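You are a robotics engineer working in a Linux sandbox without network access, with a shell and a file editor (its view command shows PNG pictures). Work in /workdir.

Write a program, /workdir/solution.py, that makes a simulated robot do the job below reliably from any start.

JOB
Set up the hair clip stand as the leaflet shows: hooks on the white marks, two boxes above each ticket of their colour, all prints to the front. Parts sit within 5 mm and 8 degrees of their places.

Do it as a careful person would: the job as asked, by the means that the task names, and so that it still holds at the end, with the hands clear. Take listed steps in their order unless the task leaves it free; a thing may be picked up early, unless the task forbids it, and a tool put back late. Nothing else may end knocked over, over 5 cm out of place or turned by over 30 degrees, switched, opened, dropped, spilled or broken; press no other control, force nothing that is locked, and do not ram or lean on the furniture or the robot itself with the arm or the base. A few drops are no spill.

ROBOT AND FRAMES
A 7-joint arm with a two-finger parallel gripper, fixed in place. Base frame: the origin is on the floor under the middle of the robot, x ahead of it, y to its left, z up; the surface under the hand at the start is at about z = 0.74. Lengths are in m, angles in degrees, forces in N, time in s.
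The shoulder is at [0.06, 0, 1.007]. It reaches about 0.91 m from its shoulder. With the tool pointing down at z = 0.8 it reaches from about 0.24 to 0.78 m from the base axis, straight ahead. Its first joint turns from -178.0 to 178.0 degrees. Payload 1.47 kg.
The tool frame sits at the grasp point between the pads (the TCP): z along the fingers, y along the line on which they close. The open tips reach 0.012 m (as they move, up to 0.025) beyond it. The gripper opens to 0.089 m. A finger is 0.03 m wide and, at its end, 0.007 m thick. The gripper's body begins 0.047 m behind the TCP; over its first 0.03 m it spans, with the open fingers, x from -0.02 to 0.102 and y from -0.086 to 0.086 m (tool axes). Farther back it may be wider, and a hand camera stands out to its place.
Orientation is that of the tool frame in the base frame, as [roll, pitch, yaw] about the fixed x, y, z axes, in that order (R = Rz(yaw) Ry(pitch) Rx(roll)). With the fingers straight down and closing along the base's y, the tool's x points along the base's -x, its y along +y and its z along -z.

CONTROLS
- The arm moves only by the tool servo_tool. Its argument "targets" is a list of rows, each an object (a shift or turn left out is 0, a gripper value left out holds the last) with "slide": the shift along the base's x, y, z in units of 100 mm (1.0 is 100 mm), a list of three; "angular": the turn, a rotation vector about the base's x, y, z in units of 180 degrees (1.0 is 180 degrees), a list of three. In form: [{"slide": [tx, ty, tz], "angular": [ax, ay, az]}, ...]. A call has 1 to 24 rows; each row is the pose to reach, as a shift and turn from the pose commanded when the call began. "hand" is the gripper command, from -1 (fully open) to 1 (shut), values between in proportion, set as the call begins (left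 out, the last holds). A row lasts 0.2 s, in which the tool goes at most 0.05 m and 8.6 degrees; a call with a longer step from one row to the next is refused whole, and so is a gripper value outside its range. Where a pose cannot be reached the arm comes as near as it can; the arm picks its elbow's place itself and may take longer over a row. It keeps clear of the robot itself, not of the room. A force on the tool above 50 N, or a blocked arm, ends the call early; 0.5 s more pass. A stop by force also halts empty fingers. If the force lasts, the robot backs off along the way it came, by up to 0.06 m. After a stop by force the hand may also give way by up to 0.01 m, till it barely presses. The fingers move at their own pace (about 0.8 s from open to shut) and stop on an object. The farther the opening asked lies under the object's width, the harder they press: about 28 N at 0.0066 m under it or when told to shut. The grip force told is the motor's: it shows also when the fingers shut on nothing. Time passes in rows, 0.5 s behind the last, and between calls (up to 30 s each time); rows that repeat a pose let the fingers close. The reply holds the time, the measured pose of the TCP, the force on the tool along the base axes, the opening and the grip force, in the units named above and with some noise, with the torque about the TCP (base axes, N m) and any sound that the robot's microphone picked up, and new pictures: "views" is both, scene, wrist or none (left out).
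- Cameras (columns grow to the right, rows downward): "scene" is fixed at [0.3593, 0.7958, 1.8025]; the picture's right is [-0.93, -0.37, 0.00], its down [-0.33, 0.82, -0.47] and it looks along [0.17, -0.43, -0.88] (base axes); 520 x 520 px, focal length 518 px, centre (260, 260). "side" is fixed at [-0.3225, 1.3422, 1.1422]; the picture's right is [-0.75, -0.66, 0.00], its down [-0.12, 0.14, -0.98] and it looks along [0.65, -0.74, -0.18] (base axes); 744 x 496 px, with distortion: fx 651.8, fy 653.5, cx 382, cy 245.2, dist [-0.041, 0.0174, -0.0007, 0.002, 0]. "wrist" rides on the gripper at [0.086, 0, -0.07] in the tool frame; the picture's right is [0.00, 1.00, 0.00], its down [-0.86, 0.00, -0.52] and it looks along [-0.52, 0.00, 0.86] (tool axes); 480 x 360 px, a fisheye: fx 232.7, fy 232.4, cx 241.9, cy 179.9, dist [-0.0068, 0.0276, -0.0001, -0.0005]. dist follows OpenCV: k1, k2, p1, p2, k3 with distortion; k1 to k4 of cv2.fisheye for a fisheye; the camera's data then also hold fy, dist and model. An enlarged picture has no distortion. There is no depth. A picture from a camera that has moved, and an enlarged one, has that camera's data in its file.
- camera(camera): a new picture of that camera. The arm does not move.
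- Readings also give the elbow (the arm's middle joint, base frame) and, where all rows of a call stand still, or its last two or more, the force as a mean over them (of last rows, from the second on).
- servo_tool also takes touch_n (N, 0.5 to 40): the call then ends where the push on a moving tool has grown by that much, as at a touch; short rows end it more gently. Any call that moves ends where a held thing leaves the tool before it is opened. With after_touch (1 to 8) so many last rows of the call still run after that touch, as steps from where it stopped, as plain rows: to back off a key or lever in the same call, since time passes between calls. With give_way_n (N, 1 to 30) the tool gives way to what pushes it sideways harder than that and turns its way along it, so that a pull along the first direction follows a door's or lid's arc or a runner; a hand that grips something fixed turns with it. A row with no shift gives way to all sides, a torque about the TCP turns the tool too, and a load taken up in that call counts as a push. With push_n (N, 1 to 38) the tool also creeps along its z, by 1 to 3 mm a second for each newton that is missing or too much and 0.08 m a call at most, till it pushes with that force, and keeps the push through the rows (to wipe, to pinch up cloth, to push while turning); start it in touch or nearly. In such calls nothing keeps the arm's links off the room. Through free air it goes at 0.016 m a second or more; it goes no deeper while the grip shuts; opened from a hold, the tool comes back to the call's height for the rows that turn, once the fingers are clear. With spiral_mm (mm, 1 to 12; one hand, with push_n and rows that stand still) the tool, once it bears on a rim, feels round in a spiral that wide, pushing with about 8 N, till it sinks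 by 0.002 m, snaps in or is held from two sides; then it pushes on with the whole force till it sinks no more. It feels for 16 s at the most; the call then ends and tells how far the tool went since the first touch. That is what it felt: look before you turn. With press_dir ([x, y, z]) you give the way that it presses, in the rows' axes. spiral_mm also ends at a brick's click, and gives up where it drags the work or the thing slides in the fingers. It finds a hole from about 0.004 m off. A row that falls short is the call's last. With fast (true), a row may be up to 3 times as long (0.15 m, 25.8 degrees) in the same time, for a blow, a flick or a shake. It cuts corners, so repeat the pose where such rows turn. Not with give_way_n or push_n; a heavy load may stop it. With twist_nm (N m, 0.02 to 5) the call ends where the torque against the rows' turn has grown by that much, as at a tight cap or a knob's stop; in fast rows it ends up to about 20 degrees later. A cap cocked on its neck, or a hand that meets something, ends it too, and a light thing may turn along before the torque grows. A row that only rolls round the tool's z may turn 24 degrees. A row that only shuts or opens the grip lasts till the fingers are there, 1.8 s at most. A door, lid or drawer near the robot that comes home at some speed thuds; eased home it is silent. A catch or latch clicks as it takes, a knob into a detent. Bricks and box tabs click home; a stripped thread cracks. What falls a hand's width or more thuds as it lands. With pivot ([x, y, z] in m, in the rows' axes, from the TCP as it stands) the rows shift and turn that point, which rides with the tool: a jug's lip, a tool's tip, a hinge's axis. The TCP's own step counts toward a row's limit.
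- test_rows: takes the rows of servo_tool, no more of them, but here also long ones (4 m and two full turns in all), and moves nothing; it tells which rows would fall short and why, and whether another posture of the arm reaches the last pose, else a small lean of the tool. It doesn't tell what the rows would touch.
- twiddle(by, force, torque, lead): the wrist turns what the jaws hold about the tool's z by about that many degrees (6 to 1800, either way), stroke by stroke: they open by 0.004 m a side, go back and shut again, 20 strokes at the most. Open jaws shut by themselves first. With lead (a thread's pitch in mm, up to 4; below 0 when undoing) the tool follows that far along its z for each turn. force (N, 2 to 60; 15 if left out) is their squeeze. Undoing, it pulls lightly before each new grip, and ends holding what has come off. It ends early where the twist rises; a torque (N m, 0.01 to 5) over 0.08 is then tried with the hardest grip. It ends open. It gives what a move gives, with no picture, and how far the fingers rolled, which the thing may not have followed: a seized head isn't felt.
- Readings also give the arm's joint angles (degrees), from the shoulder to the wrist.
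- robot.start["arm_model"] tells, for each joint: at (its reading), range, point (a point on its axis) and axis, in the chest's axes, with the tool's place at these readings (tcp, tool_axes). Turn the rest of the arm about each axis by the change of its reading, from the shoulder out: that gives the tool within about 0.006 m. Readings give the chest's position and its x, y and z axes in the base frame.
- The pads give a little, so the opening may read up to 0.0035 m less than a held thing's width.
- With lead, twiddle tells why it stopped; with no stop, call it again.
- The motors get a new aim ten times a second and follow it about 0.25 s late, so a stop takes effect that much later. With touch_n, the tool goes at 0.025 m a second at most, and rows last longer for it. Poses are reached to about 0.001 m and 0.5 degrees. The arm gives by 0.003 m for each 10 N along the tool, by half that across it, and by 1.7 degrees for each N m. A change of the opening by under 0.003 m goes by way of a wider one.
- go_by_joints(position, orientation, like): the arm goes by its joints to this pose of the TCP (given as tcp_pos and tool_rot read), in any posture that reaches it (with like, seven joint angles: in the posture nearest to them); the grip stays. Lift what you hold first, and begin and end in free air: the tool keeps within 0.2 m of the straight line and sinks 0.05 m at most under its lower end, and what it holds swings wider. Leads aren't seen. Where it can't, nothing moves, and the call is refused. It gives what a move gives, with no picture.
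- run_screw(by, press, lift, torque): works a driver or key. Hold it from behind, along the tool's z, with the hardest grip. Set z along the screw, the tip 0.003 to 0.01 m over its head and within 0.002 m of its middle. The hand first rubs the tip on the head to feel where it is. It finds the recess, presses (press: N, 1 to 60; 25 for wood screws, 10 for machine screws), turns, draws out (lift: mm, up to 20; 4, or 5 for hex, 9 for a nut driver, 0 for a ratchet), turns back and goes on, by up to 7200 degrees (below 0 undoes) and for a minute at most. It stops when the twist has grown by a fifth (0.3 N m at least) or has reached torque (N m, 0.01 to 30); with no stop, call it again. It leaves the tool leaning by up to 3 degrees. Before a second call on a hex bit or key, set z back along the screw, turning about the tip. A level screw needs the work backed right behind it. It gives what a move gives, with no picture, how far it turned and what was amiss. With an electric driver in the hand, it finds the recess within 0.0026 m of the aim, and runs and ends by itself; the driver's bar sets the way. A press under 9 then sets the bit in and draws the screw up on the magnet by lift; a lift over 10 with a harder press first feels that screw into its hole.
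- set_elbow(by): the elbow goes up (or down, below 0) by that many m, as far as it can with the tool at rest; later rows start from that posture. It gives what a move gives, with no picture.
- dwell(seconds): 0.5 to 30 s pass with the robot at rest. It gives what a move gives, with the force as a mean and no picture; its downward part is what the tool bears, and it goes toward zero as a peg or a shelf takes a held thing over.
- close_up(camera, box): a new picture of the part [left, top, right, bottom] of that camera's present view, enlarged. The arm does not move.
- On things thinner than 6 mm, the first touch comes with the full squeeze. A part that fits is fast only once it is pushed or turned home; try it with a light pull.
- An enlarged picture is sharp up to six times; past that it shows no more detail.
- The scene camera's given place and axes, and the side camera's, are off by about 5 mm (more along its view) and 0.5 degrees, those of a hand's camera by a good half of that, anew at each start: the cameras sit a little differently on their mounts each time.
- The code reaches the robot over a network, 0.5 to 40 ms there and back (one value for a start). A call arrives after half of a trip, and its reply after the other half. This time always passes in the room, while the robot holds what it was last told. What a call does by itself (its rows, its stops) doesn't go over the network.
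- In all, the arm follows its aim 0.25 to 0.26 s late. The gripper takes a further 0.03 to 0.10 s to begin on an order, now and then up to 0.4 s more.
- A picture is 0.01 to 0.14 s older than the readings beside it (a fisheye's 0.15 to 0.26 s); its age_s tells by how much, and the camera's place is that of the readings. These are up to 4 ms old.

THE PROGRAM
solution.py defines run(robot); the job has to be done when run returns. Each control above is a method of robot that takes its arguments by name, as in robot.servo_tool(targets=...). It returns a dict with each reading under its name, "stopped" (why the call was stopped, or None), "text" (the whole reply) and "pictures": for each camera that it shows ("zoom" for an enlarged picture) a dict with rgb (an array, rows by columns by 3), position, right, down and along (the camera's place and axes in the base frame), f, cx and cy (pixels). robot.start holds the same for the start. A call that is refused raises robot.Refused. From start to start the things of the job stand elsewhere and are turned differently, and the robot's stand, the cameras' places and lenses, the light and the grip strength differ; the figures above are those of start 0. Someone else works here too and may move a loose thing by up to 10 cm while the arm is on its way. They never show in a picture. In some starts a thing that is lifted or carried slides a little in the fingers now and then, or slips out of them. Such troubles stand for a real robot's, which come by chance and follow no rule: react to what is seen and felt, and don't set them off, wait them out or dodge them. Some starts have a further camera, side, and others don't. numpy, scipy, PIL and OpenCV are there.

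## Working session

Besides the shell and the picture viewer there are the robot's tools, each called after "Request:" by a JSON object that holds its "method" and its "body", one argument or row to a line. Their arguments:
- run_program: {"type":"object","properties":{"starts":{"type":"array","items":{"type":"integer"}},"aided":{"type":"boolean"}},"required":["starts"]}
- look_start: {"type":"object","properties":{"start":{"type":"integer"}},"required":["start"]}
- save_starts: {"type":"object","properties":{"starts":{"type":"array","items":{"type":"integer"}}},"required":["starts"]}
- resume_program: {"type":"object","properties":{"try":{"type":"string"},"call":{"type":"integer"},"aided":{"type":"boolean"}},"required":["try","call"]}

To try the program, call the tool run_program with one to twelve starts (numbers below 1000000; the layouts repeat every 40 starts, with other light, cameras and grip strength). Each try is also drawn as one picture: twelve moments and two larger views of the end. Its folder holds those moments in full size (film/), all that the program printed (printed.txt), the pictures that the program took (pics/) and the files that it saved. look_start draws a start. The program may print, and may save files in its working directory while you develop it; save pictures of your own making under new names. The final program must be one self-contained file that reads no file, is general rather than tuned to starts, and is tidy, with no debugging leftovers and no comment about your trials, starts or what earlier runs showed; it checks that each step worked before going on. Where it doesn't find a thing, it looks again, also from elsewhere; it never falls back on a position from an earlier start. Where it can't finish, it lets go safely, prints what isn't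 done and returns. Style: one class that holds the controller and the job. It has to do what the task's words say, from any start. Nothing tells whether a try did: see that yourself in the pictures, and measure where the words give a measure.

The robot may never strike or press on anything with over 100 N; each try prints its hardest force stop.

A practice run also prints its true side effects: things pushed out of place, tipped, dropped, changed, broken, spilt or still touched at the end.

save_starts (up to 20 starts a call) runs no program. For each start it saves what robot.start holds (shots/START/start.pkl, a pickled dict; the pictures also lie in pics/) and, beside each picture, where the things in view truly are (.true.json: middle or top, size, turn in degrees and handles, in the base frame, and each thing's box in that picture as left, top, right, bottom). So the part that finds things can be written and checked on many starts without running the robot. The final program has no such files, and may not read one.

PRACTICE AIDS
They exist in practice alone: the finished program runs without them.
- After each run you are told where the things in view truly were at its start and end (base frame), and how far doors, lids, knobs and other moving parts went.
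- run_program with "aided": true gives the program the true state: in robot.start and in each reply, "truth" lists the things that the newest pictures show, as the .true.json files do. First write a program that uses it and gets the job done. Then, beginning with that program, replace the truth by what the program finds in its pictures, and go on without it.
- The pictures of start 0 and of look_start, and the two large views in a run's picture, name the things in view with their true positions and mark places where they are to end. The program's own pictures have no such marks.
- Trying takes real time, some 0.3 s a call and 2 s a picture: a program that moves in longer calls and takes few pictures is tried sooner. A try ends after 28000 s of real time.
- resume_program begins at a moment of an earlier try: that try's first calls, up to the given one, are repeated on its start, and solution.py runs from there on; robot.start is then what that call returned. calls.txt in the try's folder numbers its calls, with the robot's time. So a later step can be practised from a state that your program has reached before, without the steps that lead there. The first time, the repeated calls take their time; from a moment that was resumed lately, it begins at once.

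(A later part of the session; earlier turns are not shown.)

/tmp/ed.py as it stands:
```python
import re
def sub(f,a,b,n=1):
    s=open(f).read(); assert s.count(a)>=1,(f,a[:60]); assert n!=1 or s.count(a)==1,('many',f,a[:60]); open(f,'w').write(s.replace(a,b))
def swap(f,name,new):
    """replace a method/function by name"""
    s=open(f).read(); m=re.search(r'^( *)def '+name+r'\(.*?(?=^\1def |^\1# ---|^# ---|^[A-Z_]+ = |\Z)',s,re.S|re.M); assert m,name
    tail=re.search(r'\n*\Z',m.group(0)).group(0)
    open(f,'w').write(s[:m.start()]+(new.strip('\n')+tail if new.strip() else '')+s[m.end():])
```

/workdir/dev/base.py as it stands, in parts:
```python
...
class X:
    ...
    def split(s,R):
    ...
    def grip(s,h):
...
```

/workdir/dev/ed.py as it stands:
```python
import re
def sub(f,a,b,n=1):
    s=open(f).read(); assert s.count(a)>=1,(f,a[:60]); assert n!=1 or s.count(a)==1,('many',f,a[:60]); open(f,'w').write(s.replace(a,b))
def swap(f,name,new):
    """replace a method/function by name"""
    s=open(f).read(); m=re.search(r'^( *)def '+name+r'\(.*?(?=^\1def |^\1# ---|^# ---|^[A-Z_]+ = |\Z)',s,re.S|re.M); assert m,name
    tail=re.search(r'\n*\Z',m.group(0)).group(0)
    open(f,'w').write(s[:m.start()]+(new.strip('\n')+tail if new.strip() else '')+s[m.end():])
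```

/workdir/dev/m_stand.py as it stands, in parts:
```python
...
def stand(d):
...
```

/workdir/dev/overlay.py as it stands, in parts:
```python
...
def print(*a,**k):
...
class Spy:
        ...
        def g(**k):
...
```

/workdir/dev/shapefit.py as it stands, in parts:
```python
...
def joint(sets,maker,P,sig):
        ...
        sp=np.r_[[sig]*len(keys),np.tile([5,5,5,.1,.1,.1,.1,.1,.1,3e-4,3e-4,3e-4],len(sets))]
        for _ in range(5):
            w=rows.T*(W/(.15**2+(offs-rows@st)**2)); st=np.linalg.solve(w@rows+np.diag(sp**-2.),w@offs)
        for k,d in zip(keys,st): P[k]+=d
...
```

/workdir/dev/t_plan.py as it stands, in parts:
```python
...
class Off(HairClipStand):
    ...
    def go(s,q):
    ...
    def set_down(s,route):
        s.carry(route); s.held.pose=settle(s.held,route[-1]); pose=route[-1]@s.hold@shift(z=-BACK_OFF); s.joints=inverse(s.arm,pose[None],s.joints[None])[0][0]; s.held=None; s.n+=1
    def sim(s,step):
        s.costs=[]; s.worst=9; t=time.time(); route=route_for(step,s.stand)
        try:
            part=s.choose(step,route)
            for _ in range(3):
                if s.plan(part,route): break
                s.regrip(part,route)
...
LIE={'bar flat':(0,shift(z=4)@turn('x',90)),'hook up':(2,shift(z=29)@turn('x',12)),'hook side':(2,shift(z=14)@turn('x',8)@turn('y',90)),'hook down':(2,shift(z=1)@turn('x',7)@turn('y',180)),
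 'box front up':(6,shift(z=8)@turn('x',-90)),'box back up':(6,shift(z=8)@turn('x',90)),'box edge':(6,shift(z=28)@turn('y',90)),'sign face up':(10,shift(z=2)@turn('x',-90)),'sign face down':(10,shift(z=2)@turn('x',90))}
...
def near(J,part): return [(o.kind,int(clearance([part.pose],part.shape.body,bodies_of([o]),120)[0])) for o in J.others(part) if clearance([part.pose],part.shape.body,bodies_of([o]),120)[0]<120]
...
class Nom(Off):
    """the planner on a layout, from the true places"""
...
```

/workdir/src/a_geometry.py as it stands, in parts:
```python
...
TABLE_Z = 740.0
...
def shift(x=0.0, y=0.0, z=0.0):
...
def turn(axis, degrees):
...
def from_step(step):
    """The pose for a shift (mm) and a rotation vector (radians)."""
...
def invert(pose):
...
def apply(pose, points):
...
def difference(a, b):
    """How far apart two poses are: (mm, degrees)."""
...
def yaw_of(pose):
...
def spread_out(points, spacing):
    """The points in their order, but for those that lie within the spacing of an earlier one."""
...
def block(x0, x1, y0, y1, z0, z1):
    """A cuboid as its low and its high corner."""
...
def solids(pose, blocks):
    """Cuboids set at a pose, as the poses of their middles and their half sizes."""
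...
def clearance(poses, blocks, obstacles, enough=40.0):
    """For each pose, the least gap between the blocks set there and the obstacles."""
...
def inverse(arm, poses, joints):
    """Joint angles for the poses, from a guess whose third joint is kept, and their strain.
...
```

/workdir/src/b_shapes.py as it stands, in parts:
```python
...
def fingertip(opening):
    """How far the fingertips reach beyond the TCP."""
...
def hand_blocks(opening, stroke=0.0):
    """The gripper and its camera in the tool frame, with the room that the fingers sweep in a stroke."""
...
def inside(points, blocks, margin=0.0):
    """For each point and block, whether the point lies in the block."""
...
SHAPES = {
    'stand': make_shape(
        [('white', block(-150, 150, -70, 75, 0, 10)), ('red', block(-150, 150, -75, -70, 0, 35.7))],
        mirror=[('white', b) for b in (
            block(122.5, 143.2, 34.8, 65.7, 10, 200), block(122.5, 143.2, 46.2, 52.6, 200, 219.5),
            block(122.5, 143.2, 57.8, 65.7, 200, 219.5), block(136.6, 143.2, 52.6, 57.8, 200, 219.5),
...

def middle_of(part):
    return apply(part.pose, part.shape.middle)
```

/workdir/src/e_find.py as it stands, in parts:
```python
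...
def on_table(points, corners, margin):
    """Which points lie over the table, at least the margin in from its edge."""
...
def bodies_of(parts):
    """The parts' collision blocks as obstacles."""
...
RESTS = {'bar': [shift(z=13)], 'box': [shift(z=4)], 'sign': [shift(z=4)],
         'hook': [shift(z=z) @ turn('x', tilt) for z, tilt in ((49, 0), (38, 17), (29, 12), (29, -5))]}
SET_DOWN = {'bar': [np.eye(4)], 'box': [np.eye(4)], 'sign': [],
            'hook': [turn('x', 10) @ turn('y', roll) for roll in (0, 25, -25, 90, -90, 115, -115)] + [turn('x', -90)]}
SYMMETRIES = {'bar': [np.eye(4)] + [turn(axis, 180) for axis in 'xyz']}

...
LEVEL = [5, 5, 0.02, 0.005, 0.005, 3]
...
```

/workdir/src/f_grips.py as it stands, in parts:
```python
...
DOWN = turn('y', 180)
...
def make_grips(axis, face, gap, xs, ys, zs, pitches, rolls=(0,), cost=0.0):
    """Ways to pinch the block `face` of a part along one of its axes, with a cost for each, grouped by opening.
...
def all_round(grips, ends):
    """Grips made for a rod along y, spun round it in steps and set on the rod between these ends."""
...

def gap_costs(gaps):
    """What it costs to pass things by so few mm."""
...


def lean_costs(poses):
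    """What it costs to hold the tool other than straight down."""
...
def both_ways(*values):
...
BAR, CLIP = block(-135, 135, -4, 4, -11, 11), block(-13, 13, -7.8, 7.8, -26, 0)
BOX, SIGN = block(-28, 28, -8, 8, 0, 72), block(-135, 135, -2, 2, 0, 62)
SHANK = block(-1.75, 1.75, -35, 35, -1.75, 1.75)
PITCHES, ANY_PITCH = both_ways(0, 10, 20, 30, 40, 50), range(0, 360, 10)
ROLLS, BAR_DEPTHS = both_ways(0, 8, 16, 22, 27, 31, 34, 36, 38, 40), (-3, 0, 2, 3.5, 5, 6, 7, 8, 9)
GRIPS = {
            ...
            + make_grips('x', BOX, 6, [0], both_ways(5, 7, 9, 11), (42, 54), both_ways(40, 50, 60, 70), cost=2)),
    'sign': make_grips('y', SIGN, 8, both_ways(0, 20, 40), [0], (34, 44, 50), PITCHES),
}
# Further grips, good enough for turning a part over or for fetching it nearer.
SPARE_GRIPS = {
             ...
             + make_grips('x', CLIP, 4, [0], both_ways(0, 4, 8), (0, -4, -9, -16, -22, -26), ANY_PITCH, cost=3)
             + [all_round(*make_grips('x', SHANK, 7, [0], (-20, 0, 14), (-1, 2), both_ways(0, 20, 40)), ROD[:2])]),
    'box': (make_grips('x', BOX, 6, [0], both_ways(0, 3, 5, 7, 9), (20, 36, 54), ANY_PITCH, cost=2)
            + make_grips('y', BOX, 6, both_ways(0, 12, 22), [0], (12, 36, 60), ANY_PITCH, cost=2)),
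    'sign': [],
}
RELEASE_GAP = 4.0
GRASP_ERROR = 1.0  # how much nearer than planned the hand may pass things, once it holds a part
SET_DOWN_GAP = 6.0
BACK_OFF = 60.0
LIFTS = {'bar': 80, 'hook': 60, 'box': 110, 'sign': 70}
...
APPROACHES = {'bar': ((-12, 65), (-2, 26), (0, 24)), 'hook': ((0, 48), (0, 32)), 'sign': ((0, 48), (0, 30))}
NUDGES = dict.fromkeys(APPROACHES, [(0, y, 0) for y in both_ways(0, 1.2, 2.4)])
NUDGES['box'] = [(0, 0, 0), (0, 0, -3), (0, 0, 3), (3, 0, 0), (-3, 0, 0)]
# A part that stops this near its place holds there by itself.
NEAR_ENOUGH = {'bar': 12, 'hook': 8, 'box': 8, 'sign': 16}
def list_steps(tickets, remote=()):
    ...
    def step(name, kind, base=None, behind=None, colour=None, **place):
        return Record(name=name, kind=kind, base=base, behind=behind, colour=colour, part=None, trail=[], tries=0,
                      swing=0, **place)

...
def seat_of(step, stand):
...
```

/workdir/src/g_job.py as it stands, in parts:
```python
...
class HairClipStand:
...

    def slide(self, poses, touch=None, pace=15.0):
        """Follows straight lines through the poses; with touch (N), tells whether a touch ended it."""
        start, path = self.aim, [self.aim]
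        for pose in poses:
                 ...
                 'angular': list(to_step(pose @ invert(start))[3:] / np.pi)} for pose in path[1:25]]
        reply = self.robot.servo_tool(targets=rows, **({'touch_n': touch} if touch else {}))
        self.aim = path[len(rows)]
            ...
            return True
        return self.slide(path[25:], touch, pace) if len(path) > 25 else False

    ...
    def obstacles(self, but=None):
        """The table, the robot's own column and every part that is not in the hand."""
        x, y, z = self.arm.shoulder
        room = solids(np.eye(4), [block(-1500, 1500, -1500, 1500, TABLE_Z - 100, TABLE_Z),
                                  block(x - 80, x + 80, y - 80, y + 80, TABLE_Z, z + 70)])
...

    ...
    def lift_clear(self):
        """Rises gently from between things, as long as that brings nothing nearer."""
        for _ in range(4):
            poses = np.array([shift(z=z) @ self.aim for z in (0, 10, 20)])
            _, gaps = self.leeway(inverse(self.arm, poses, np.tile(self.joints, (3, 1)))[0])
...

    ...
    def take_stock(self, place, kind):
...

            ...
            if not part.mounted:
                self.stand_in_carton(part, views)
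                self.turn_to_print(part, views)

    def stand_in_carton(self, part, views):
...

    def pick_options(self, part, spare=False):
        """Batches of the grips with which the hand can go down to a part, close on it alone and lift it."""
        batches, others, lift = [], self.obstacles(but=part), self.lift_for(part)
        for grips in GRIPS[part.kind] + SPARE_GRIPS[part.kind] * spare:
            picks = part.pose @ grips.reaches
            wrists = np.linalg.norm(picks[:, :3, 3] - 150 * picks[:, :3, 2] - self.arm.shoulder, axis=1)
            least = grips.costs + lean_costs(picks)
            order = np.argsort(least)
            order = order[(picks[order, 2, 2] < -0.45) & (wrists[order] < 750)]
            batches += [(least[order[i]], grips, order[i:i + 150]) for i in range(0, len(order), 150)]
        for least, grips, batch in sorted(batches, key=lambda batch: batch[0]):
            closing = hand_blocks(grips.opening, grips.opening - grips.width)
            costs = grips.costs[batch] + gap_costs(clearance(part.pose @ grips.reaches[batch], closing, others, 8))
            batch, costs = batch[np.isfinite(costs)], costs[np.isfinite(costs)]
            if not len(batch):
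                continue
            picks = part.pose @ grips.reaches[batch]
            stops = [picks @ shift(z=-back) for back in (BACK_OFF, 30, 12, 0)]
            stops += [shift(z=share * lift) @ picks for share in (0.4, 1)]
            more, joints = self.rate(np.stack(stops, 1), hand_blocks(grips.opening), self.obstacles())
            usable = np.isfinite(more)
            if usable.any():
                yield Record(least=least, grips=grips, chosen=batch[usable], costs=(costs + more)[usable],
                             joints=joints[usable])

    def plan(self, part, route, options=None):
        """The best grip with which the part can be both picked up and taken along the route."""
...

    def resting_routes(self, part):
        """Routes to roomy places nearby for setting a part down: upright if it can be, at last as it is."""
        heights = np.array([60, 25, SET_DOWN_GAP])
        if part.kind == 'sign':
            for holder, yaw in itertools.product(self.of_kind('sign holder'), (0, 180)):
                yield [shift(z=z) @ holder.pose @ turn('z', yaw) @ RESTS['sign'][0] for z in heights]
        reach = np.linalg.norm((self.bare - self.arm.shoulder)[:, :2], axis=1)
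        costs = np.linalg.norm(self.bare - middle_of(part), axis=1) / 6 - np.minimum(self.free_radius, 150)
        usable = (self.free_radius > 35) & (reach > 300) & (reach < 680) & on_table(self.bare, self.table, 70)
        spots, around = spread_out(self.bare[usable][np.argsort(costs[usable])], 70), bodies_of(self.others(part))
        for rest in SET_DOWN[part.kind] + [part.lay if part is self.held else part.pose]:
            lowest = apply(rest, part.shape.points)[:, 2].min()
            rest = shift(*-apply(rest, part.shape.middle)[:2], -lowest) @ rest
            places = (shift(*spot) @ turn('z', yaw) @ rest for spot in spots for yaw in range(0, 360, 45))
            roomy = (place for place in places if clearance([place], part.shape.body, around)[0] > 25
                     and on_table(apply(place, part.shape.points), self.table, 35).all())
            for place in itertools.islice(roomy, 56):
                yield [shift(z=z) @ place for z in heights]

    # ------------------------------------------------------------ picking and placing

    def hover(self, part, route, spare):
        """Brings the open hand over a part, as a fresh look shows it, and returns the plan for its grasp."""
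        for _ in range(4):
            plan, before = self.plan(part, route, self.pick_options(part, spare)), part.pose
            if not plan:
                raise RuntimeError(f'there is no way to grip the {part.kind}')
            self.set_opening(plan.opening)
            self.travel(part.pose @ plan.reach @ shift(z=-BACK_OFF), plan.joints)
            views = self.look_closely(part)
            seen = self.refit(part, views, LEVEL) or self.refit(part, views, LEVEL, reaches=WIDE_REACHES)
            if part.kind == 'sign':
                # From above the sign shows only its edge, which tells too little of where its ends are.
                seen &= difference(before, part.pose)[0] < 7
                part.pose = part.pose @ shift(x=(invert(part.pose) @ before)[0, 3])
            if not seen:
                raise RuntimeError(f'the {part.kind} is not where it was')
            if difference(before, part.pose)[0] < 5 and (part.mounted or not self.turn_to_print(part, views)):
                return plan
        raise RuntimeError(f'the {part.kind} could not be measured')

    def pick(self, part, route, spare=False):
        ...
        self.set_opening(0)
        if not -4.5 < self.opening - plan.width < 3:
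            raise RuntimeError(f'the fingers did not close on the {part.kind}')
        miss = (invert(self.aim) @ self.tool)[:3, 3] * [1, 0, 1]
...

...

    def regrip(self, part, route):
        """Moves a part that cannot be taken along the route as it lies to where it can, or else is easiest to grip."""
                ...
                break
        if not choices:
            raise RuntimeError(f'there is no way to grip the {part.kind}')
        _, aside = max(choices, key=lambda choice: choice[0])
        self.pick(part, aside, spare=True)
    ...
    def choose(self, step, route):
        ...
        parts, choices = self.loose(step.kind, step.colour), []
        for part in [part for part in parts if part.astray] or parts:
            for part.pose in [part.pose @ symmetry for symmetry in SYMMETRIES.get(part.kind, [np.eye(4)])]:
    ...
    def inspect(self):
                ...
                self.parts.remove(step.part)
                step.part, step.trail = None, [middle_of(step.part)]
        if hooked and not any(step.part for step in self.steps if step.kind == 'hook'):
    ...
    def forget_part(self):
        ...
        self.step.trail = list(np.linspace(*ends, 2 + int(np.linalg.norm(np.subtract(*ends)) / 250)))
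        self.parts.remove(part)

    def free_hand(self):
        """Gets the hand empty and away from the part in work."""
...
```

```bash
cd /workdir && cp -r src src_026 && python3 - <<'EOF'
exec(open('dev/ed.py').read())
G='src/f_grips.py'; J='src/g_job.py'; F='src/e_find.py'; A='src/a_geometry.py'
sub(G,"""SHANK = block(-1.75, 1.75, -35, 35, -1.75, 1.75)
""","""SHANK, TAB = block(-1.75, 1.75, -35, 35, -1.75, 1.75), block(-28, 28, -1, 1, 72, 100.8)
BODIES = {'bar': BAR, 'hook': CLIP, 'box': BOX, 'sign': SIGN}
""")
sub(G,"""    'sign': make_grips('y', SIGN, 8, both_ways(0, 20, 40), [0], (34, 44, 50), PITCHES),
""","""    'sign': (make_grips('y', SIGN, 8, both_ways(0, 20, 40), [0], (34, 44, 50), PITCHES)
             + make_grips('y', SIGN, 8, both_ways(0, 40, 60, 80), [0], (52, 56, 59), PITCHES[:5], ROLLS, cost=3)),
""")
sub(G,"""             + [all_round(""","""             + make_grips('z', CLIP, 4, both_ways(0, 6, 12), both_ways(0, 5, 9), [-13], ANY_PITCH, cost=4)
             + [all_round(""")
sub(G,"""            + make_grips('y', BOX, 6, both_ways(0, 12, 22), [0], (12, 36, 60), ANY_PITCH, cost=2)),
    'sign': [],
""","""            + make_grips('y', BOX, 6, both_ways(0, 12, 22), [0], (12, 36, 60), ANY_PITCH, cost=2)
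            + make_grips('y', TAB, 7, both_ways(0, 18), [0], (84, 92), both_ways(0, 20, 40, 60, 90), cost=4)
            + make_grips('z', BOX, 5, both_ways(0, 12, 22), both_ways(8, 10, 12, 14, 16), [36], ANY_PITCH, cost=3)),
    'sign': make_grips('z', SIGN, 5, both_ways(0, 35, 70, 105), both_ways(0, 2, 4.7, 7), [31], ANY_PITCH, cost=2),
""")
sub(G,"""def gap_costs(gaps):""",'''def presses(part):
    """Tool poses with the shut fingertips just over spots of a part's uppermost face, and a cost for each."""
    (low, high), up = BODIES[part.kind], part.pose[2, :3]
    normal = np.sign(up) * (np.arange(3) == np.abs(up).argmax())
    offsets = np.unique(list(itertools.product((0, -0.35, 0.35), repeat=3)) * (high - low) * (normal == 0), axis=0)
    spots = apply(part.pose, (low + high + normal * (high - low)) / 2 + offsets) + [0, 0, PRESS_GAP]
    tools = [turn('z', heading) @ turn('y', lean) @ turn('z', spin) @ DOWN for lean in (0, 25, 45, 60)
             for heading in range(0, 360, 30) for spin in range(0, 360 if lean else 1, 90)]
    corners = [np.round(np.clip(-20 * (part.pose[:3, :3] @ normal) @ tool[:3, :3], -1, 1)) for tool in tools]
    tools = np.array([tool @ shift(*-corner * [15, 7, fingertip(0)]) for tool, corner in zip(tools, corners)])
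    return (np.concatenate([shift(*spot) @ tools for spot in spots]),
            np.repeat(4 * np.linalg.norm(offsets / (high - low + 20), axis=1), len(tools)))


def gap_costs(gaps):''')
sub(G,"SET_DOWN_GAP = 6.0\n","SET_DOWN_GAP = PRESS_GAP = 6.0\n")
sub(G,"""NUDGES = dict.fromkeys(APPROACHES, [(0, y, 0) for y in both_ways(0, 1.2, 2.4)])
""","""NUDGES = dict.fromkeys(APPROACHES, [(0, y, 0) for y in both_ways(0, 1.2, 2.4)]
                       + [(x, y, 0) for y in both_ways(0, 1.2) for x in both_ways(2.5)])
""")
sub(J,"""    def slide(self, poses, touch=None, pace=15.0):
        \"\"\"Follows straight lines through the poses; with touch (N), tells whether a touch ended it.\"\"\"
""","""    def slide(self, poses, touch=None, pace=15.0, **options):
        \"\"\"Follows straight lines through the poses; with touch (N), tells whether a touch ended it.\"\"\"
""")
sub(J,"reply = self.robot.servo_tool(targets=rows, **({'touch_n': touch} if touch else {}))","reply = self.robot.servo_tool(targets=rows, **options, **({'touch_n': touch} if touch else {}))")
sub(J,"return self.slide(path[25:], touch, pace) if","return self.slide(path[25:], touch, pace, **options) if")
sub(J,"(picks[order, 2, 2] < -0.45)","(picks[order, 2, 2] < -0.3)")
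sub(J,"""            costs = grips.costs[batch] + gap_costs(clearance(part.pose @ grips.reaches[batch], closing, others, 8))
""","""            costs = grips.costs[batch] + gap_costs(clearance(part.pose @ grips.reaches[batch], closing, others, 8))
            costs[clearance(grips.holds[batch], hand_blocks(grips.width + 6), own, 2) < 1] = np.inf
""")
sub(J,"""        batches, others, lift = [], self.obstacles(but=part), self.lift_for(part)
""","""        batches, others, lift = [], self.obstacles(but=part), self.lift_for(part)
        own = solids(np.eye(4), part.shape.body)
""")
swap(J,'resting_routes','''
    def resting_routes(self, part):
        """Routes to roomy places nearby for setting a part down: upright if it can be, at last as it is."""
        heights, lay = np.array([60, 25, SET_DOWN_GAP]), part.lay if part is self.held else part.pose
        for place in self.perches(lay) if part.kind == 'sign' else []:
            yield [shift(z=z) @ place for z in heights]
        reach = np.linalg.norm((self.bare - self.arm.shoulder)[:, :2], axis=1)
        costs = np.linalg.norm(self.bare - middle_of(part), axis=1) / 6 - np.minimum(self.free_radius, 150)
        usable = (self.free_radius > 35) & (reach > 300) & (reach < 680) & on_table(self.bare, self.table, 70)
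        spots, around = spread_out(self.bare[usable][np.argsort(costs[usable])], 70), bodies_of(self.others(part))
        for rest in SET_DOWN[part.kind] + [lay]:
            rest = grounded(part.shape, rest)
            places = (shift(*spot) @ turn('z', yaw) @ rest for spot in spots for yaw in range(0, 360, 45))
            roomy = (place for place in places if clearance([place], part.shape.body, around)[0] > 25
                     and on_table(apply(place, part.shape.points), self.table, 35).all())
            for place in itertools.islice(roomy, 56):
                yield [shift(z=z) @ place for z in heights]

    def perches(self, lay):
        """Places for the sign: in its holder, or flat across a raised thing, where a finger can get under its edge."""
        for holder, yaw in itertools.product(self.of_kind('sign holder'), (0, 180)):
            yield holder.pose @ turn('z', yaw) @ RESTS['sign'][0]
        shape = SHAPES['sign']
        flat = grounded(shape, turn('x', np.copysign(90, lay[2, 1])))
        for support in self.of_kind('carton') + self.of_kind('sign holder'):
            _, (length, width, height) = support.shape.blocks[0]
            around = bodies_of([part for part in self.others(support) if part.kind != 'sign'])
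            for along, yaw in itertools.product(both_ways(0, 80), both_ways(90, 60, 120, 40, 140)[::-1]):
                place = support.pose @ turn('z', 90 * (width > length)) @ shift(along, 0, height) @ turn('z', yaw) @ flat
                if clearance([place], shape.body, around)[0] > 6:
                    yield place

    def free_shifts(self, part):
        """Level shifts along which a part can slide and stay on the table, the shortest first."""
        shifts, around = [], bodies_of(self.others(part))
        for heading in range(0, 360, 20):
            line = np.outer(np.arange(0, 161, 5), turn('z', heading)[:3, 0])
            gaps = clearance([shift(x, y, 3) @ part.pose for x, y, _ in line], part.shape.body, around)
            free = np.cumprod(gaps > min(gaps[0], 2) - 1.5) * on_table(middle_of(part) + line, self.table, 40)
            shifts += [line[i] for i in (5, 10, 16, 23, 32) if free[i]]
        return sorted(shifts, key=np.linalg.norm)

    def plan_drag(self, part):
        """Where to press on a part, and the shift that brings it to where it is easy to grip."""
        (tools, costs), hand, start, best = presses(part), hand_blocks(0), part.pose, None
        costs += self.rate(np.stack([tools @ shift(z=-BACK_OFF), tools], 1), hand, self.obstacles())[0]
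        chosen = np.argsort(costs)[:min(200, np.isfinite(costs).sum())]
        tools, costs = tools[chosen], costs[chosen]
        for move in self.free_shifts(part) if len(tools) else []:
            if best and best.cost < 10 + np.linalg.norm(move) / 8:
                break
            stops = [shift(*share * move) @ tools for share in np.linspace(0, 1, 6)]
            stops = [stops[0] @ shift(z=-BACK_OFF), *stops, stops[-1] @ shift(z=-BACK_OFF)]
            more, joints = self.rate(np.stack(stops, 1), hand, self.obstacles(but=part))
            i = (costs + more).argmin()
            part.pose = shift(*move) @ start
            batch = np.isfinite(more[i]) and next(self.pick_options(part, spare=True), None)
            part.pose = start
            cost = batch.costs.min() + (costs + more)[i] / 2 + np.linalg.norm(move) / 25 if batch else np.inf
            if cost < (best.cost if best else np.inf):
                best = Record(cost=cost, pose=tools[i], joints=joints[i], move=move)
        return best
''')
sub(J,"""        if not choices:
            raise RuntimeError(f'there is no way to grip the {part.kind}')
        _, aside = max""","""        if not choices:
            return self.drag(part)
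        _, aside = max""")
sub(J,"""    def regrip(self, part, route):""",'''    def drag(self, part):
        """Draws a part that cannot be gripped as it lies out into the open, with the shut fingertips pressed on it."""
        plan = self.plan_drag(part)
        if not plan:
            raise RuntimeError(f'there is no way to get at the {part.kind}')
        self.set_opening(0)
        self.travel(plan.pose @ shift(z=-BACK_OFF), plan.joints)
        if self.slide([plan.pose], touch=4) or not self.slide([shift(z=-2.5 * PRESS_GAP) @ plan.pose], touch=2, pace=3):
            raise RuntimeError(f'the {part.kind} is not where it was')
        self.slide([self.aim] * 3 + [shift(*plan.move) @ self.aim], pace=8, push_n=3, press_dir=[0, 0, -1])
        self.aim, part.pose = self.tool, shift(*plan.move) @ part.pose
        end = shift(*plan.move) @ plan.pose
        self.slide([end, end @ shift(z=-BACK_OFF)], touch=6)

    def regrip(self, part, route):''')
sub(J,"for part in [part for part in parts if part.astray] or parts:","for part in [part for part in parts if part.astray and step.tries < 5] or parts:")
# settling
swap(J,'stand_in_carton','''
    def settle(self, part, views):
        """Sets a part that seems to rest on a face level on the ground under it, where the views agree with that."""
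        before, middle, ground = part.pose, middle_of(part), TABLE_Z
        for other in self.of_kind(*FLOORS):
            if inside(apply(invert(other.pose), [np.r_[middle[:2], TABLE_Z]]), other.shape.blocks, 3).any():
                ground += FLOORS[other.kind]
        axis = np.abs(before[2, :3]).argmax()
        level = Rotation.align_vectors([[0, 0, np.sign(before[2, axis])]], [before[:3, axis]])[0]
        pose = shift(*middle[:2], ground) @ grounded(part.shape, from_step(np.r_[0, 0, 0, level.as_rotvec()]) @ before)
        if np.ptp(apply(pose, part.shape.points)[:, 2] - apply(before, part.shape.points)[:, 2]) < 14 \\
                and abs(apply(pose, part.shape.middle)[2] - middle[2]) < 7:
            support, _ = edge_support(part, views, self.parts)
            part.pose = pose
            if not self.refit(part, views, LEVEL, max(0.5, support - 0.1)):
                part.pose = before
''')
sub(J,"""                self.stand_in_carton(part, views)
                self.turn_to_print(part, views)
""","""                if kind == 'box' or (part.astray and kind != 'hook'):
                    self.settle(part, views)
                self.turn_to_print(part, views)
                # A falling sign tips over its long edge, so the way it pointed tells its top from its bottom.
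                if kind == 'sign' and part.astray and self.step and part.pose[:3, 0] @ self.step.pointed < 0:
                    part.pose = part.pose @ shift(z=2 * part.shape.middle[2]) @ turn('y', 180)
""")
sub(J,"""        self.parts.remove(part)

    def free_hand""","""        self.step.pointed = part.pose[:3, 0]
        self.parts.remove(part)

    def free_hand""")
sub(J,"step.part, step.trail = None, [middle_of(step.part)]","step.part, step.trail, step.pointed = None, [middle_of(step.part)], self.stand.pose[:3, 0]")
sub(G,"swing=0, **place)","swing=0, pointed=np.zeros(3), **place)")
sub(F,"SYMMETRIES = ","FLOORS = {'carton': 4, 'stand': 10}\nSYMMETRIES = ")
sub('src/b_shapes.py',"""def middle_of(part):""",'''def grounded(shape, pose):
    """The pose shifted so that the shape's middle is over the origin and its lowest point level with that."""
    return shift(*-apply(pose, shape.middle)[:2], -apply(pose, shape.points)[:, 2].min()) @ pose


def middle_of(part):''')
EOF
./build.sh; python3 - <<'EOF'
exec(open('/workdir/dev/env.py').read())
for k in GRIPS: print(k,[(g.width,g.opening,len(g.costs)) for g in GRIPS[k]],'|',[(g.width,g.opening,len(g.costs)) for g in SPARE_GRIPS[k]])
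import scipy; print(scipy.__version__)
EOF
```

```text
load 2.0
bar [(np.float64(8.0), np.float64(22.0), 3710), (np.float64(8.0), np.float64(23.0), 2880), (np.float64(8.0), np.float64(24.0), 5040), (np.float64(8.0), np.float64(25.0), 980), (np.float64(8.0), np.float64(21.0), 1320), (np.float64(8.0), np.float64(20.0), 860), (np.float64(8.0), np.float64(19.0), 360), (np.float64(8.0), np.float64(18.0), 80), (np.float64(22.0), np.float64(31.0), 1620)] | [(np.float64(8.0), np.float64(22.0), 3144), (np.float64(8.0), np.float64(23.0), 2752), (np.float64(8.0), np.float64(24.0), 5856), (np.float64(8.0), np.float64(25.0), 1072), (np.float64(8.0), np.float64(21.0), 1056), (np.float64(8.0), np.float64(20.0), 688), (np.float64(8.0), np.float64(19.0), 288), (np.float64(8.0), np.float64(18.0), 64), (np.float64(22.0), np.float64(31.0), 2128)]
hook [(np.float64(15.6), np.float64(26.6), 330), (np.float64(15.6), np.float64(23.6), 212)] | [(np.float64(15.6), np.float64(23.6), 2976), (np.float64(26.0), np.float64(34.0), 2112), (np.float64(26.0), np.float64(34.0), 1752), (np.float64(3.5), np.float64(17.5), 1440)]
box [(np.float64(56.0), np.float64(68.0), 776), (np.float64(56.0), np.float64(68.0), 256)] | [(np.float64(56.0), np.float64(68.0), 1944), (np.float64(16.0), np.float64(28.0), 1080), (np.float64(2.0), np.float64(16.0), 108), (np.float64(72.0), np.float64(82.0), 3114)]
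sign [(np.float64(4.0), np.float64(20.0), 330), (np.float64(4.0), np.float64(20.0), 1022), (np.float64(4.0), np.float64(19.0), 980), (np.float64(4.0), np.float64(21.0), 616), (np.float64(4.0), np.float64(22.0), 224), (np.float64(4.0), np.float64(23.0), 280), (np.float64(4.0), np.float64(18.0), 252), (np.float64(4.0), np.float64(17.0), 448), (np.float64(4.0), np.float64(16.0), 56), (np.float64(4.0), np.float64(15.0), 112)] | [(np.float64(62.0), np.float64(72.0), 3346)]
1.16.1
```

```bash
cd /workdir && python3 - <<'EOF'
exec(open('dev/ed.py').read())
G='src/f_grips.py'; J='src/g_job.py'
sub(G,"both_ways(0, 2, 4.7, 7), [31]","both_ways(0, 2, 3.5, 7), [31]")
sub(J,'''        """The table, the robot's own column and every part that is not in the hand."""''','''        """The table, which the fingertips may graze, the robot's own column and every part that is not in the hand."""''')
sub(J,"TABLE_Z - 100, TABLE_Z),","TABLE_Z - 100, TABLE_Z - 1.3),")
sub(J,"""        if not -4.5 < self.opening - plan.width < 3:
""","""        askew = difference(plan.hold, plan.reach)[1] > 1
        if not plan.width - 4.5 < self.opening < (plan.opening - 4 if askew else plan.width + 3):
""")
sub(J,"""        if not plan.width - 4.5 < self.opening <""","""        if not max(plan.width - 4.5, plan.width / 2) < self.opening <""")
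sub('dev/t_plan.py',"""    def sim(s,step):""","""    def drag(s,part):
        p=s.plan_drag(part)
        if not p: raise RuntimeError('no drag')
        s.opening=0; s.go(p.joints); s.costs.append(-round(np.linalg.norm(p.move)))
        s.joints=inverse(s.arm,(shift(*p.move)@p.pose@shift(z=-60))[None],s.joints[None])[0][0]; part.pose=shift(*p.move)@part.pose
        if clearance([part.pose],part.shape.body,bodies_of(s.others(part)))[0]>4: part.pose=shift(z=TABLE_Z-apply(part.pose,part.shape.points)[:,2].min())@part.pose
    def sim(s,step):""")
sub('dev/t_plan.py',"s.held.pose=settle(s.held,route[-1]);","s.held.pose=settle(s.held,route[-1]) if s.held.kind!='sign' else shift(z=-SET_DOWN_GAP)@route[-1];")
sub('dev/t_plan.py',"for _ in range(3):\n                if s.plan","for _ in range(4):\n                if s.plan")
sub(J,"""        for _ in range(4):
            self.search(step)""","""        for _ in range(5):
            self.search(step)""")
EOF
cat > /tmp/d.py <<'EOF'
exec(open('/workdir/dev/t_plan.py').read())
def setup(n,k):
    J=Nom(n)
    for st in J.steps[:k]:
        p=J.loose(st.kind,st.colour)[0]; p.pose=J.stand.pose@seat_of(st,J.stand); p.mounted=True; st.part=p
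    return J
def drop2(J,k,rest,rng):
    """somewhere along the way from its holder to the stand"""
    st=J.steps[k]; p=J.loose(st.kind,st.colour)[0]; p.astray=True; a=middle_of(p); b=apply(route_for(st,J.stand)[0],p.shape.middle)
    rest=grounded(p.shape,rest); u=rng.choice([0,rng.uniform(),1],p=[0.3,0.55,0.15]); c=a+u*(b-a); y0=yaw_of(p.pose)+u*((yaw_of(J.stand.pose)-yaw_of(p.pose)+180)%360-180)
    for i in range(3000):
        xy=c[:2]+rng.normal(size=2)*(15+i/10); yaw=y0+rng.normal()*(10+i/20)
        on=inside(apply(invert(J.stand.pose),[[*xy,745]]),SHAPES['stand'].blocks[:1])[0,0]
        pose=shift(*xy,TABLE_Z+10*on)@turn('z',yaw)@rest
        if clearance([shift(z=2)@pose],p.shape.body,bodies_of(J.others(p)))[0]>0.5 and on_table(middle_of(p),J.table,10): break
    p.pose=pose; return st,p,f'u{u:.1f}{" base" if on else ""}'
if __name__=='__main__':
    par=int(sys.argv[1]); names=sys.argv[3:]
    for n in range(par,int(sys.argv[2]),2):
      for name in names:
        k,rest=LIE[name]; rng=np.random.default_rng(n+len(name))
        if k==2: k=rng.integers(1,4)
        if k==6: k=rng.integers(4,10)
        J=setup(n,k); st,p,w=drop2(J,k,rest,rng); nr=[x for x in near(J,p) if x[1]<25]
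        if st.kind=='box': J.choose_swing(st)
        print(n,name,k,w,nr,J.sim(st),flush=True)
EOF
export OMP_NUM_THREADS=1 OPENBLAS_NUM_THREADS=1; (timeout 500 python3 /tmp/d.py 0 12 'sign face up' 'sign face down' > /tmp/o0 2>&1 & timeout 500 python3 /tmp/d.py 1 12 'sign face up' 'sign face down' > /tmp/o1 2>&1; wait); cat /tmp/o0 /tmp/o1
```

```text
0 sign face up 10 u1.0 base [('stand', 0)] FAIL no drag [] m9.00 2s
0 sign face down 10 u0.8 [] FAIL no grip [11.7, 24.8, 24.8, 24.8] m1.04 13s
2 sign face up 10 u0.8 base [('stand', 0)] FAIL no clear way [12.8] m-0.31 3s
2 sign face down 10 u0.6 [('stand', 11), ('carton', 4)] FAIL no grip [14.0, 24.6, 24.6, 24.6] m1.04 12s
4 sign face up 10 u0.6 base [('stand', 0), ('carton', 4)] FAIL no clear way [15.3] m0.28 4s
4 sign face down 10 u0.4 [] FAIL no grip [11.7, -25.0, 12.8, -25.0] m1.14 16s
6 sign face up 10 u0.4 [('stand', 3), ('carton', 5)] FAIL no grip [14.0, -25.0, 13.1, -25.0] m1.14 12s
6 sign face down 10 u0.3 [('stand', 23), ('sign holder', 13)] FAIL no grip [11.7, -25.0, 13.1, -25.0] m1.14 11s
8 sign face up 10 u0.3 [('sign holder', 13)] FAIL no grip [11.7, 26.7, 26.7, 26.7] m1.14 12s
8 sign face down 10 u0.0 [('sign holder', 9)] FAIL no grip [11.7, 26.7, 26.7, 26.7] m1.14 12s
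10 sign face up 10 u0.0 [('carton', 12), ('sign holder', 2)] FAIL no grip [-80.0, 16.7, 22.1, 22.1] m1.14 10s
10 sign face down 10 u0.3 [('carton', 7), ('sign holder', 3)] FAIL no grip [-80.0, 23.7, 24.6, 24.6] m1.14 10s
1 sign face up 10 u1.0 base [('stand', 0)] FAIL no drag [] m9.00 1s
1 sign face down 10 u0.7 base [('stand', 0), ('carton', 0)] FAIL no clear way [-25.0] m0.25 4s
3 sign face up 10 u0.7 base [('stand', 0), ('carton', 7)] FAIL no drag [] m9.00 2s
3 sign face down 10 u0.0 [('sign holder', 1)] FAIL no grip [11.8, 24.7, 24.7, 24.7] m1.02 11s
5 sign face up 10 u0.0 [('carton', 10), ('sign holder', 13)] FAIL no grip [12.9, 22.1, 22.1, 22.1] m1.14 11s
5 sign face down 10 u1.0 base [('stand', 0)] FAIL no drag [] m9.00 3s
7 sign face up 10 u1.0 base [('stand', 0)] FAIL no drag [] m9.00 2s
7 sign face down 10 u0.8 base [('stand', 0)] FAIL no drag [] m9.00 1s
9 sign face up 10 u0.8 [('stand', 4), ('carton', 20)] FAIL no grip [11.7, 26.2, 26.2, 26.2] m1.03 11s
9 sign face down 10 u0.7 [('stand', 23), ('carton', 10)] FAIL no grip [-25.0, 11.7, 26.2, 26.2] m1.14 8s
11 sign face up 10 u0.7 base [('stand', 0), ('leaflet', 1)] FAIL no clear way [14.9] m-1.80 3s
11 sign face down 10 u0.0 [('sign holder', 4)] FAIL no grip [-25.0, 11.7, -25.0, 12.8] m1.14 12s
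```

```bash
cd /workdir && cat > /tmp/e.py <<'EOF'
exec(open('/tmp/d.py').read().split("if __name__")[0])
J=setup(8,10); st,p,w=drop2(J,10,LIE['sign face up'][1],np.random.default_rng(20)); route=route_for(st,J.stand)
opts=list(J.pick_options(p,True)); lay=p.pose
for i,pl in enumerate(J.perches(lay)):
    r=[shift(z=z)@pl for z in (60,25,6)]; p.pose=lay; a=J.plan(p,r,opts); p.pose=pl
    f=list(J.pick_options(p)); b=f and J.plan(p,route,f)
    print(i,np.round(middle_of(p)),round(yaw_of(pl)),a and round(a.cost,1),sum(len(x.chosen) for x in f),b and round(b.cost,1))
    if i in(2,3): why(J,p,False)
    if i>14: break
EOF
python3 /tmp/e.py
```

```text
0 [ 445. -236.  775.] -165 None 3156 0.4
1 [ 445. -236.  775.] 15 None 3156 0.4
2 [530. -25. 774.] -148 11.7 0 []
   sign 4.0 330 0 0 ik:0 others:0 self:0 12:0 30:0 60:0 lift:0
   sign 4.0 1022 98 98 ik:82 others:32 self:22 12:22 30:22 60:22 lift:22 rate:18
   sign 4.0 980 294 294 ik:250 others:92 self:52 12:52 30:52 60:52 lift:52 rate:46
   sign 4.0 616 168 168 ik:138 others:54 self:46 12:46 30:46 60:46 lift:46 rate:42
   sign 4.0 224 56 56 ik:50 others:16 self:16 12:16 30:16 60:16 lift:16 rate:16
   sign 4.0 280 140 140 ik:108 others:40 self:32 12:32 30:32 60:32 lift:32 rate:24
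   sign 4.0 252 70 70 ik:56 others:24 self:24 12:24 30:24 60:24 lift:24 rate:20
   sign 4.0 448 182 182 ik:164 others:60 self:36 12:36 30:36 60:36 lift:36 rate:36
   sign 4.0 56 28 28 ik:28 others:8 self:4 12:4 30:4 60:4 lift:4 rate:4
   sign 4.0 112 56 56 ik:56 others:16 self:8 12:8 30:8 60:8 lift:8 rate:8
3 [530. -25. 774.] 132 11.7 0 []
   sign 4.0 330 0 0 ik:0 others:0 self:0 12:0 30:0 60:0 lift:0
   sign 4.0 1022 98 98 ik:98 others:32 self:22 12:22 30:22 60:22 lift:22 rate:22
   sign 4.0 980 294 294 ik:294 others:92 self:52 12:52 30:52 60:52 lift:52 rate:52
   sign 4.0 616 168 168 ik:168 others:54 self:46 12:46 30:46 60:46 lift:46 rate:46
   sign 4.0 224 56 56 ik:56 others:16 self:16 12:16 30:16 60:16 lift:16 rate:16
   sign 4.0 280 140 140 ik:140 others:40 self:32 12:32 30:32 60:32 lift:32 rate:32
   sign 4.0 252 70 70 ik:70 others:24 self:24 12:24 30:24 60:24 lift:24 rate:24
   sign 4.0 448 182 182 ik:182 others:60 self:36 12:36 30:36 60:36 lift:36 rate:36
   sign 4.0 56 28 28 ik:28 others:8 self:4 12:4 30:4 60:4 lift:4 rate:4
   sign 4.0 112 56 56 ik:56 others:16 self:8 12:8 30:8 60:8 lift:8 rate:8
4 [530. -25. 774.] 112 11.7 0 []
5 [530. -25. 774.] -128 11.7 0 []
6 [530. -25. 774.] 82 11.7 0 []
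7 [530. -25. 774.] -98 11.7 0 []
8 [530. -25. 774.] 52 11.7 0 []
9 [530. -25. 774.] -68 11.7 0 []
10 [530. -25. 774.] -48 11.7 0 []
11 [530. -25. 774.] 32 11.7 0 []
12 [609. -36. 774.] -148 11.7 0 []
13 [609. -36. 774.] 132 11.7 0 []
14 [609. -36. 774.] 112 11.7 0 []
15 [609. -36. 774.] -128 11.7 0 []
```

```bash
cd /workdir && python3 - <<'EOF'
exec(open('dev/ed.py').read())
J='src/g_job.py'
swap(J,'pick_options','''
    def pick_options(self, part, spare=False):
        """Batches of the grips with which the hand can go down to a part, close on it alone and lift it."""
        batches, others, lift = [], self.obstacles(but=part), self.lift_for(part)
        for grips in GRIPS[part.kind] + SPARE_GRIPS[part.kind] * spare:
            picks = part.pose @ grips.reaches
            wrists = np.linalg.norm(picks[:, :3, 3] - 150 * picks[:, :3, 2] - self.arm.shoulder, axis=1)
            least = grips.costs + lean_costs(picks)
            order = np.argsort(least)
            order = order[(picks[order, 2, 2] < -0.3) & (wrists[order] < 750)]
            batches += [(least[order[i]], grips, order[i:i + 150]) for i in range(0, len(order), 150)]
        for least, grips, batch in sorted(batches, key=lambda batch: batch[0]):
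            closing = hand_blocks(grips.opening, grips.opening - grips.width)
            costs = grips.costs[batch] + gap_costs(clearance(part.pose @ grips.reaches[batch], closing, others, 8))
            batch, costs = batch[np.isfinite(costs)], costs[np.isfinite(costs)]
            if not len(batch):
                continue
            picks = part.pose @ grips.reaches[batch]
            stops = [picks @ shift(z=-back) for back in (BACK_OFF, 30, 12, 0)]
            stops += [shift(z=share * lift) @ picks for share in (0.4, 1)]
            more, joints = self.rate(np.stack(stops, 1), hand_blocks(grips.opening), others)
            usable = np.isfinite(more)
            if usable.any():
                yield Record(least=least, grips=grips, chosen=batch[usable], costs=(costs + more)[usable],
                             joints=joints[usable])
''')
G='src/f_grips.py'
sub(G,"def presses(part):",'''def clear_of(shape, grips):
    """Those of the grips with which the hand stays clear of the rest of the part."""
    own = solids(np.eye(4), shape.body)
    gaps = [clearance(grips.reaches @ shift(z=-back), hand_blocks(grips.opening), own, 7) for back in (0, 12, 30)]
    costs = grips.costs + gap_costs(np.min(gaps, axis=0)) / 2
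    kept = np.isfinite(costs) & (clearance(grips.holds, hand_blocks(grips.width + 6), own, 2) > 1)
    return Record(width=grips.width, opening=grips.opening, holds=grips.holds[kept], reaches=grips.reaches[kept],
                  costs=costs[kept])


def presses(part):''')
sub(G,"RELEASE_GAP = 4.0\n","""GRIPS, SPARE_GRIPS = ({kind: [clear_of(SHAPES[kind], grips) for grips in families] for kind, families in table.items()}
                      for table in (GRIPS, SPARE_GRIPS))
RELEASE_GAP = 4.0
""")
EOF
./build.sh; python3 - <<'EOF'
exec(open('/workdir/dev/env.py').read())
for k in GRIPS: print(k,[(int(g.width),int(g.opening),len(g.costs)) for g in GRIPS[k]],'|',[(int(g.width),int(g.opening),len(g.costs)) for g in SPARE_GRIPS[k]])
EOF
python3 /tmp/e.py | grep -v sign
```

```text
load 3.5
bar [(8, 22, 3124), (8, 23, 2056), (8, 24, 3556), (8, 25, 724), (8, 21, 1180), (8, 20, 640), (8, 19, 240), (8, 18, 40), (22, 31, 1520)] | [(8, 22, 2692), (8, 23, 2128), (8, 24, 4648), (8, 25, 872), (8, 21, 944), (8, 20, 512), (8, 19, 192), (8, 18, 32), (22, 31, 1856)]
hook [(15, 26, 258), (15, 23, 132)] | [(15, 23, 762), (26, 34, 1810), (26, 34, 104), (3, 17, 228)]
box [(56, 68, 776), (56, 68, 256)] | [(56, 68, 1800), (16, 28, 874), (2, 16, 72), (72, 82, 158)]
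sign [(4, 20, 220), (4, 20, 966), (4, 19, 728), (4, 21, 560), (4, 22, 224), (4, 23, 224), (4, 18, 252), (4, 17, 308), (4, 16, 28), (4, 15, 56)] | [(62, 72, 1966)]
0 [ 445. -236.  775.] -165 None 3156 0.4
1 [ 445. -236.  775.] 15 None 3156 0.4
2 [530. -25. 774.] -148 11.9 252 16.6
3 [530. -25. 774.] 132 11.9 300 17.8
4 [530. -25. 774.] 112 11.9 306 18.5
5 [530. -25. 774.] -128 11.9 78 20.8
6 [530. -25. 774.] 82 11.9 131 21.1
7 [530. -25. 774.] -98 11.9 0 []
8 [530. -25. 774.] 52 11.9 11 22.8
9 [530. -25. 774.] -68 11.9 0 []
10 [530. -25. 774.] -48 11.9 0 []
11 [530. -25. 774.] 32 11.9 0 []
12 [609. -36. 774.] -148 11.9 76 20.3
13 [609. -36. 774.] 132 11.9 269 18.5
14 [609. -36. 774.] 112 11.9 266 18.7
15 [609. -36. 774.] -128 11.9 0 []
```

```bash
cd /workdir && export OMP_NUM_THREADS=1 OPENBLAS_NUM_THREADS=1; L="'sign face up' 'box front up' 'box back up' 'hook side' 'hook down' 'bar flat'"; (eval timeout 560 python3 /tmp/d.py 0 24 $L > /tmp/o0 2>&1 & eval timeout 560 python3 /tmp/d.py 1 24 $L > /tmp/o1 2>&1; wait); cat /tmp/o0 /tmp/o1 > /tmp/o; grep -c ' ok ' /tmp/o; grep -v ' ok ' /tmp/o; echo; grep ' ok .*-[0-9]' /tmp/o | cut -c1-150
```

```text
102
0 sign face up 10 u1.0 base [('stand', 0)] FAIL no drag [] m9.00 1s
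0 box front up 7 u0.0 [('carton', 0)] FAIL no clear way [6.6] m0.30 4s
0 hook down 2 u0.3 [('stand', 3), ('hook', 10), ('hook holder', 6)] FAIL no drag [] m9.00 1s
2 sign face up 10 u0.8 base [('stand', 0)] FAIL no clear way [12.6] m-0.31 3s
2 box back up 9 u0.9 base [('stand', 0)] FAIL no clear way [-50.0, 9.0] m-2.18 7s
4 sign face up 10 u0.6 base [('stand', 0), ('carton', 4)] FAIL no clear way [15.1] m0.28 2s
4 hook side 3 u0.9 base [('stand', 0)] FAIL no drag [] m9.00 5s
4 hook down 3 u0.9 base [('stand', 0)] FAIL no clear way [15.0] m0.25 4s
8 box back up 7 u0.0 [('carton', 22)] FAIL no clear way [25.6] m-0.07 5s
10 box back up 5 u0.6 base [('stand', 0)] FAIL no drag [] m9.00 1s
10 hook down 2 u0.0 [('stand', 6), ('hook', 14), ('hook holder', 5)] FAIL no grip [9.6, 6.5, 6.5, 6.5] m1.06 33s
10 bar flat 0 u0.4 [('stand', 4), ('hook', 21), ('hook', 18), ('hook', 18), ('hook holder', 1)] FAIL no clear way [20.1] m-0.32 21s
16 bar flat 0 u0.3 [('hook', 23), ('hook holder', 1), ('leaflet', 13)] FAIL no grip [15.8, 6.5, 6.5, 6.5] m1.07 100s
18 sign face up 10 u0.2 [('carton', 1), ('sign holder', 3)] FAIL no clear way [-80.0, 18.9, 20.4] m-0.01 5s
20 sign face up 10 u0.2 [('carton', 8), ('sign holder', 3)] FAIL no clear way [18.9, 19.1] m0.24 1s
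1 sign face up 10 u1.0 base [('stand', 0)] FAIL no drag [] m9.00 1s
1 box front up 9 u0.9 [('stand', 3), ('carton', 16)] FAIL no clear way [3.6, 14.4] m-11.90 3s
1 bar flat 0 u0.0 [('bar holder', 7)] FAIL no grip [-25.0, 6.5, 6.5, 6.5] m1.14 69s
3 sign face up 10 u0.7 base [('stand', 0), ('carton', 7)] FAIL no drag [] m9.00 1s
5 sign face up 10 u0.0 [('carton', 10), ('sign holder', 13)] FAIL no clear way [13.1, 19.2] m-0.28 2s
7 sign face up 10 u1.0 base [('stand', 0)] FAIL no drag [] m9.00 1s
7 bar flat 0 u0.7 [('stand', 10), ('hook', 21), ('hook', 18), ('hook holder', 10)] FAIL no clear way [14.9] m-0.22 5s
9 sign face up 10 u0.8 [('stand', 4), ('carton', 20)] FAIL no clear way [11.9, 22.4] m-0.83 5s
11 sign face up 10 u0.7 base [('stand', 0), ('leaflet', 1)] FAIL no clear way [14.9] m-1.80 2s
15 sign face up 10 u0.7 [('carton', 10)] FAIL no clear way [11.9, 31.4] m-0.69 1s
19 hook side 2 u0.9 base [('stand', 0)] FAIL no clear way [19.6] m0.28 6s
19 bar flat 0 u0.7 [('stand', 8), ('hook', 21)] FAIL no clear way [-25.0, 15.1] m0.04 3s
21 bar flat 0 u0.1 [('bar holder', 5)] FAIL no drag [] m9.00 7s
23 sign face up 10 u0.3 [('stand', 21)] FAIL no clear way [11.9, 27.7] m-0.83 2s
23 box back up 4 u0.0 [('sign holder', 19)] FAIL no grip [-25.0, -25.0, -25.0, -25.0] m1.14 19s

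6 hook side 3 u0.8 base [('stand', 0)] ok [-25.0, 15.5, 6.6] m1.06 4s
6 bar flat 0 u0.8 [('stand', 7), ('hook', 21)] ok [-25.0, 10.6] m1.07 4s
10 sign face up 10 u0.0 [('carton', 12), ('sign holder', 2)] ok [-80.0, 16.9, 17.5] m1.14 6s
16 sign face up 10 u1.0 base [('stand', 0)] ok [-50.0, 22.0, 16.6] m0.35 4s
16 box back up 4 u0.0 [('box', 20), ('carton', 0)] ok [-80.0, 10.1, 5.9, 1.0] m1.03 8s
18 bar flat 0 u0.0 [] ok [-115.0, 18.5, 13.7] m1.14 14s
9 box front up 5 u0.6 base [('stand', 0)] ok [-25.0, 8.9, 3.0] m0.33 5s
11 hook down 3 u0.0 [('hook holder', 7), ('bar holder', 23)] ok [-25.0, 11.4, 13.4, 3.0] m1.06 10s
19 hook down 2 u0.9 base [('stand', 0)] ok [-25.0, 11.1, 9.3, 3.0] m1.06 9s
21 box back up 9 u0.6 base [('stand', 0)] ok [-80.0, 13.3, 7.5, 3.0] m0.66 15s
```

```bash
cd /workdir; git status 2>/dev/null | head -1; grep -n "def drag\|def plan_drag\|def settle\|def clear_of" src/*.py
```

```text
src/f_grips.py:56:def clear_of(shape, grips):
src/g_job.py:392:    def settle(self, part, views):
src/g_job.py:576:    def plan_drag(self, part):
src/g_job.py:720:    def drag(self, part):
```

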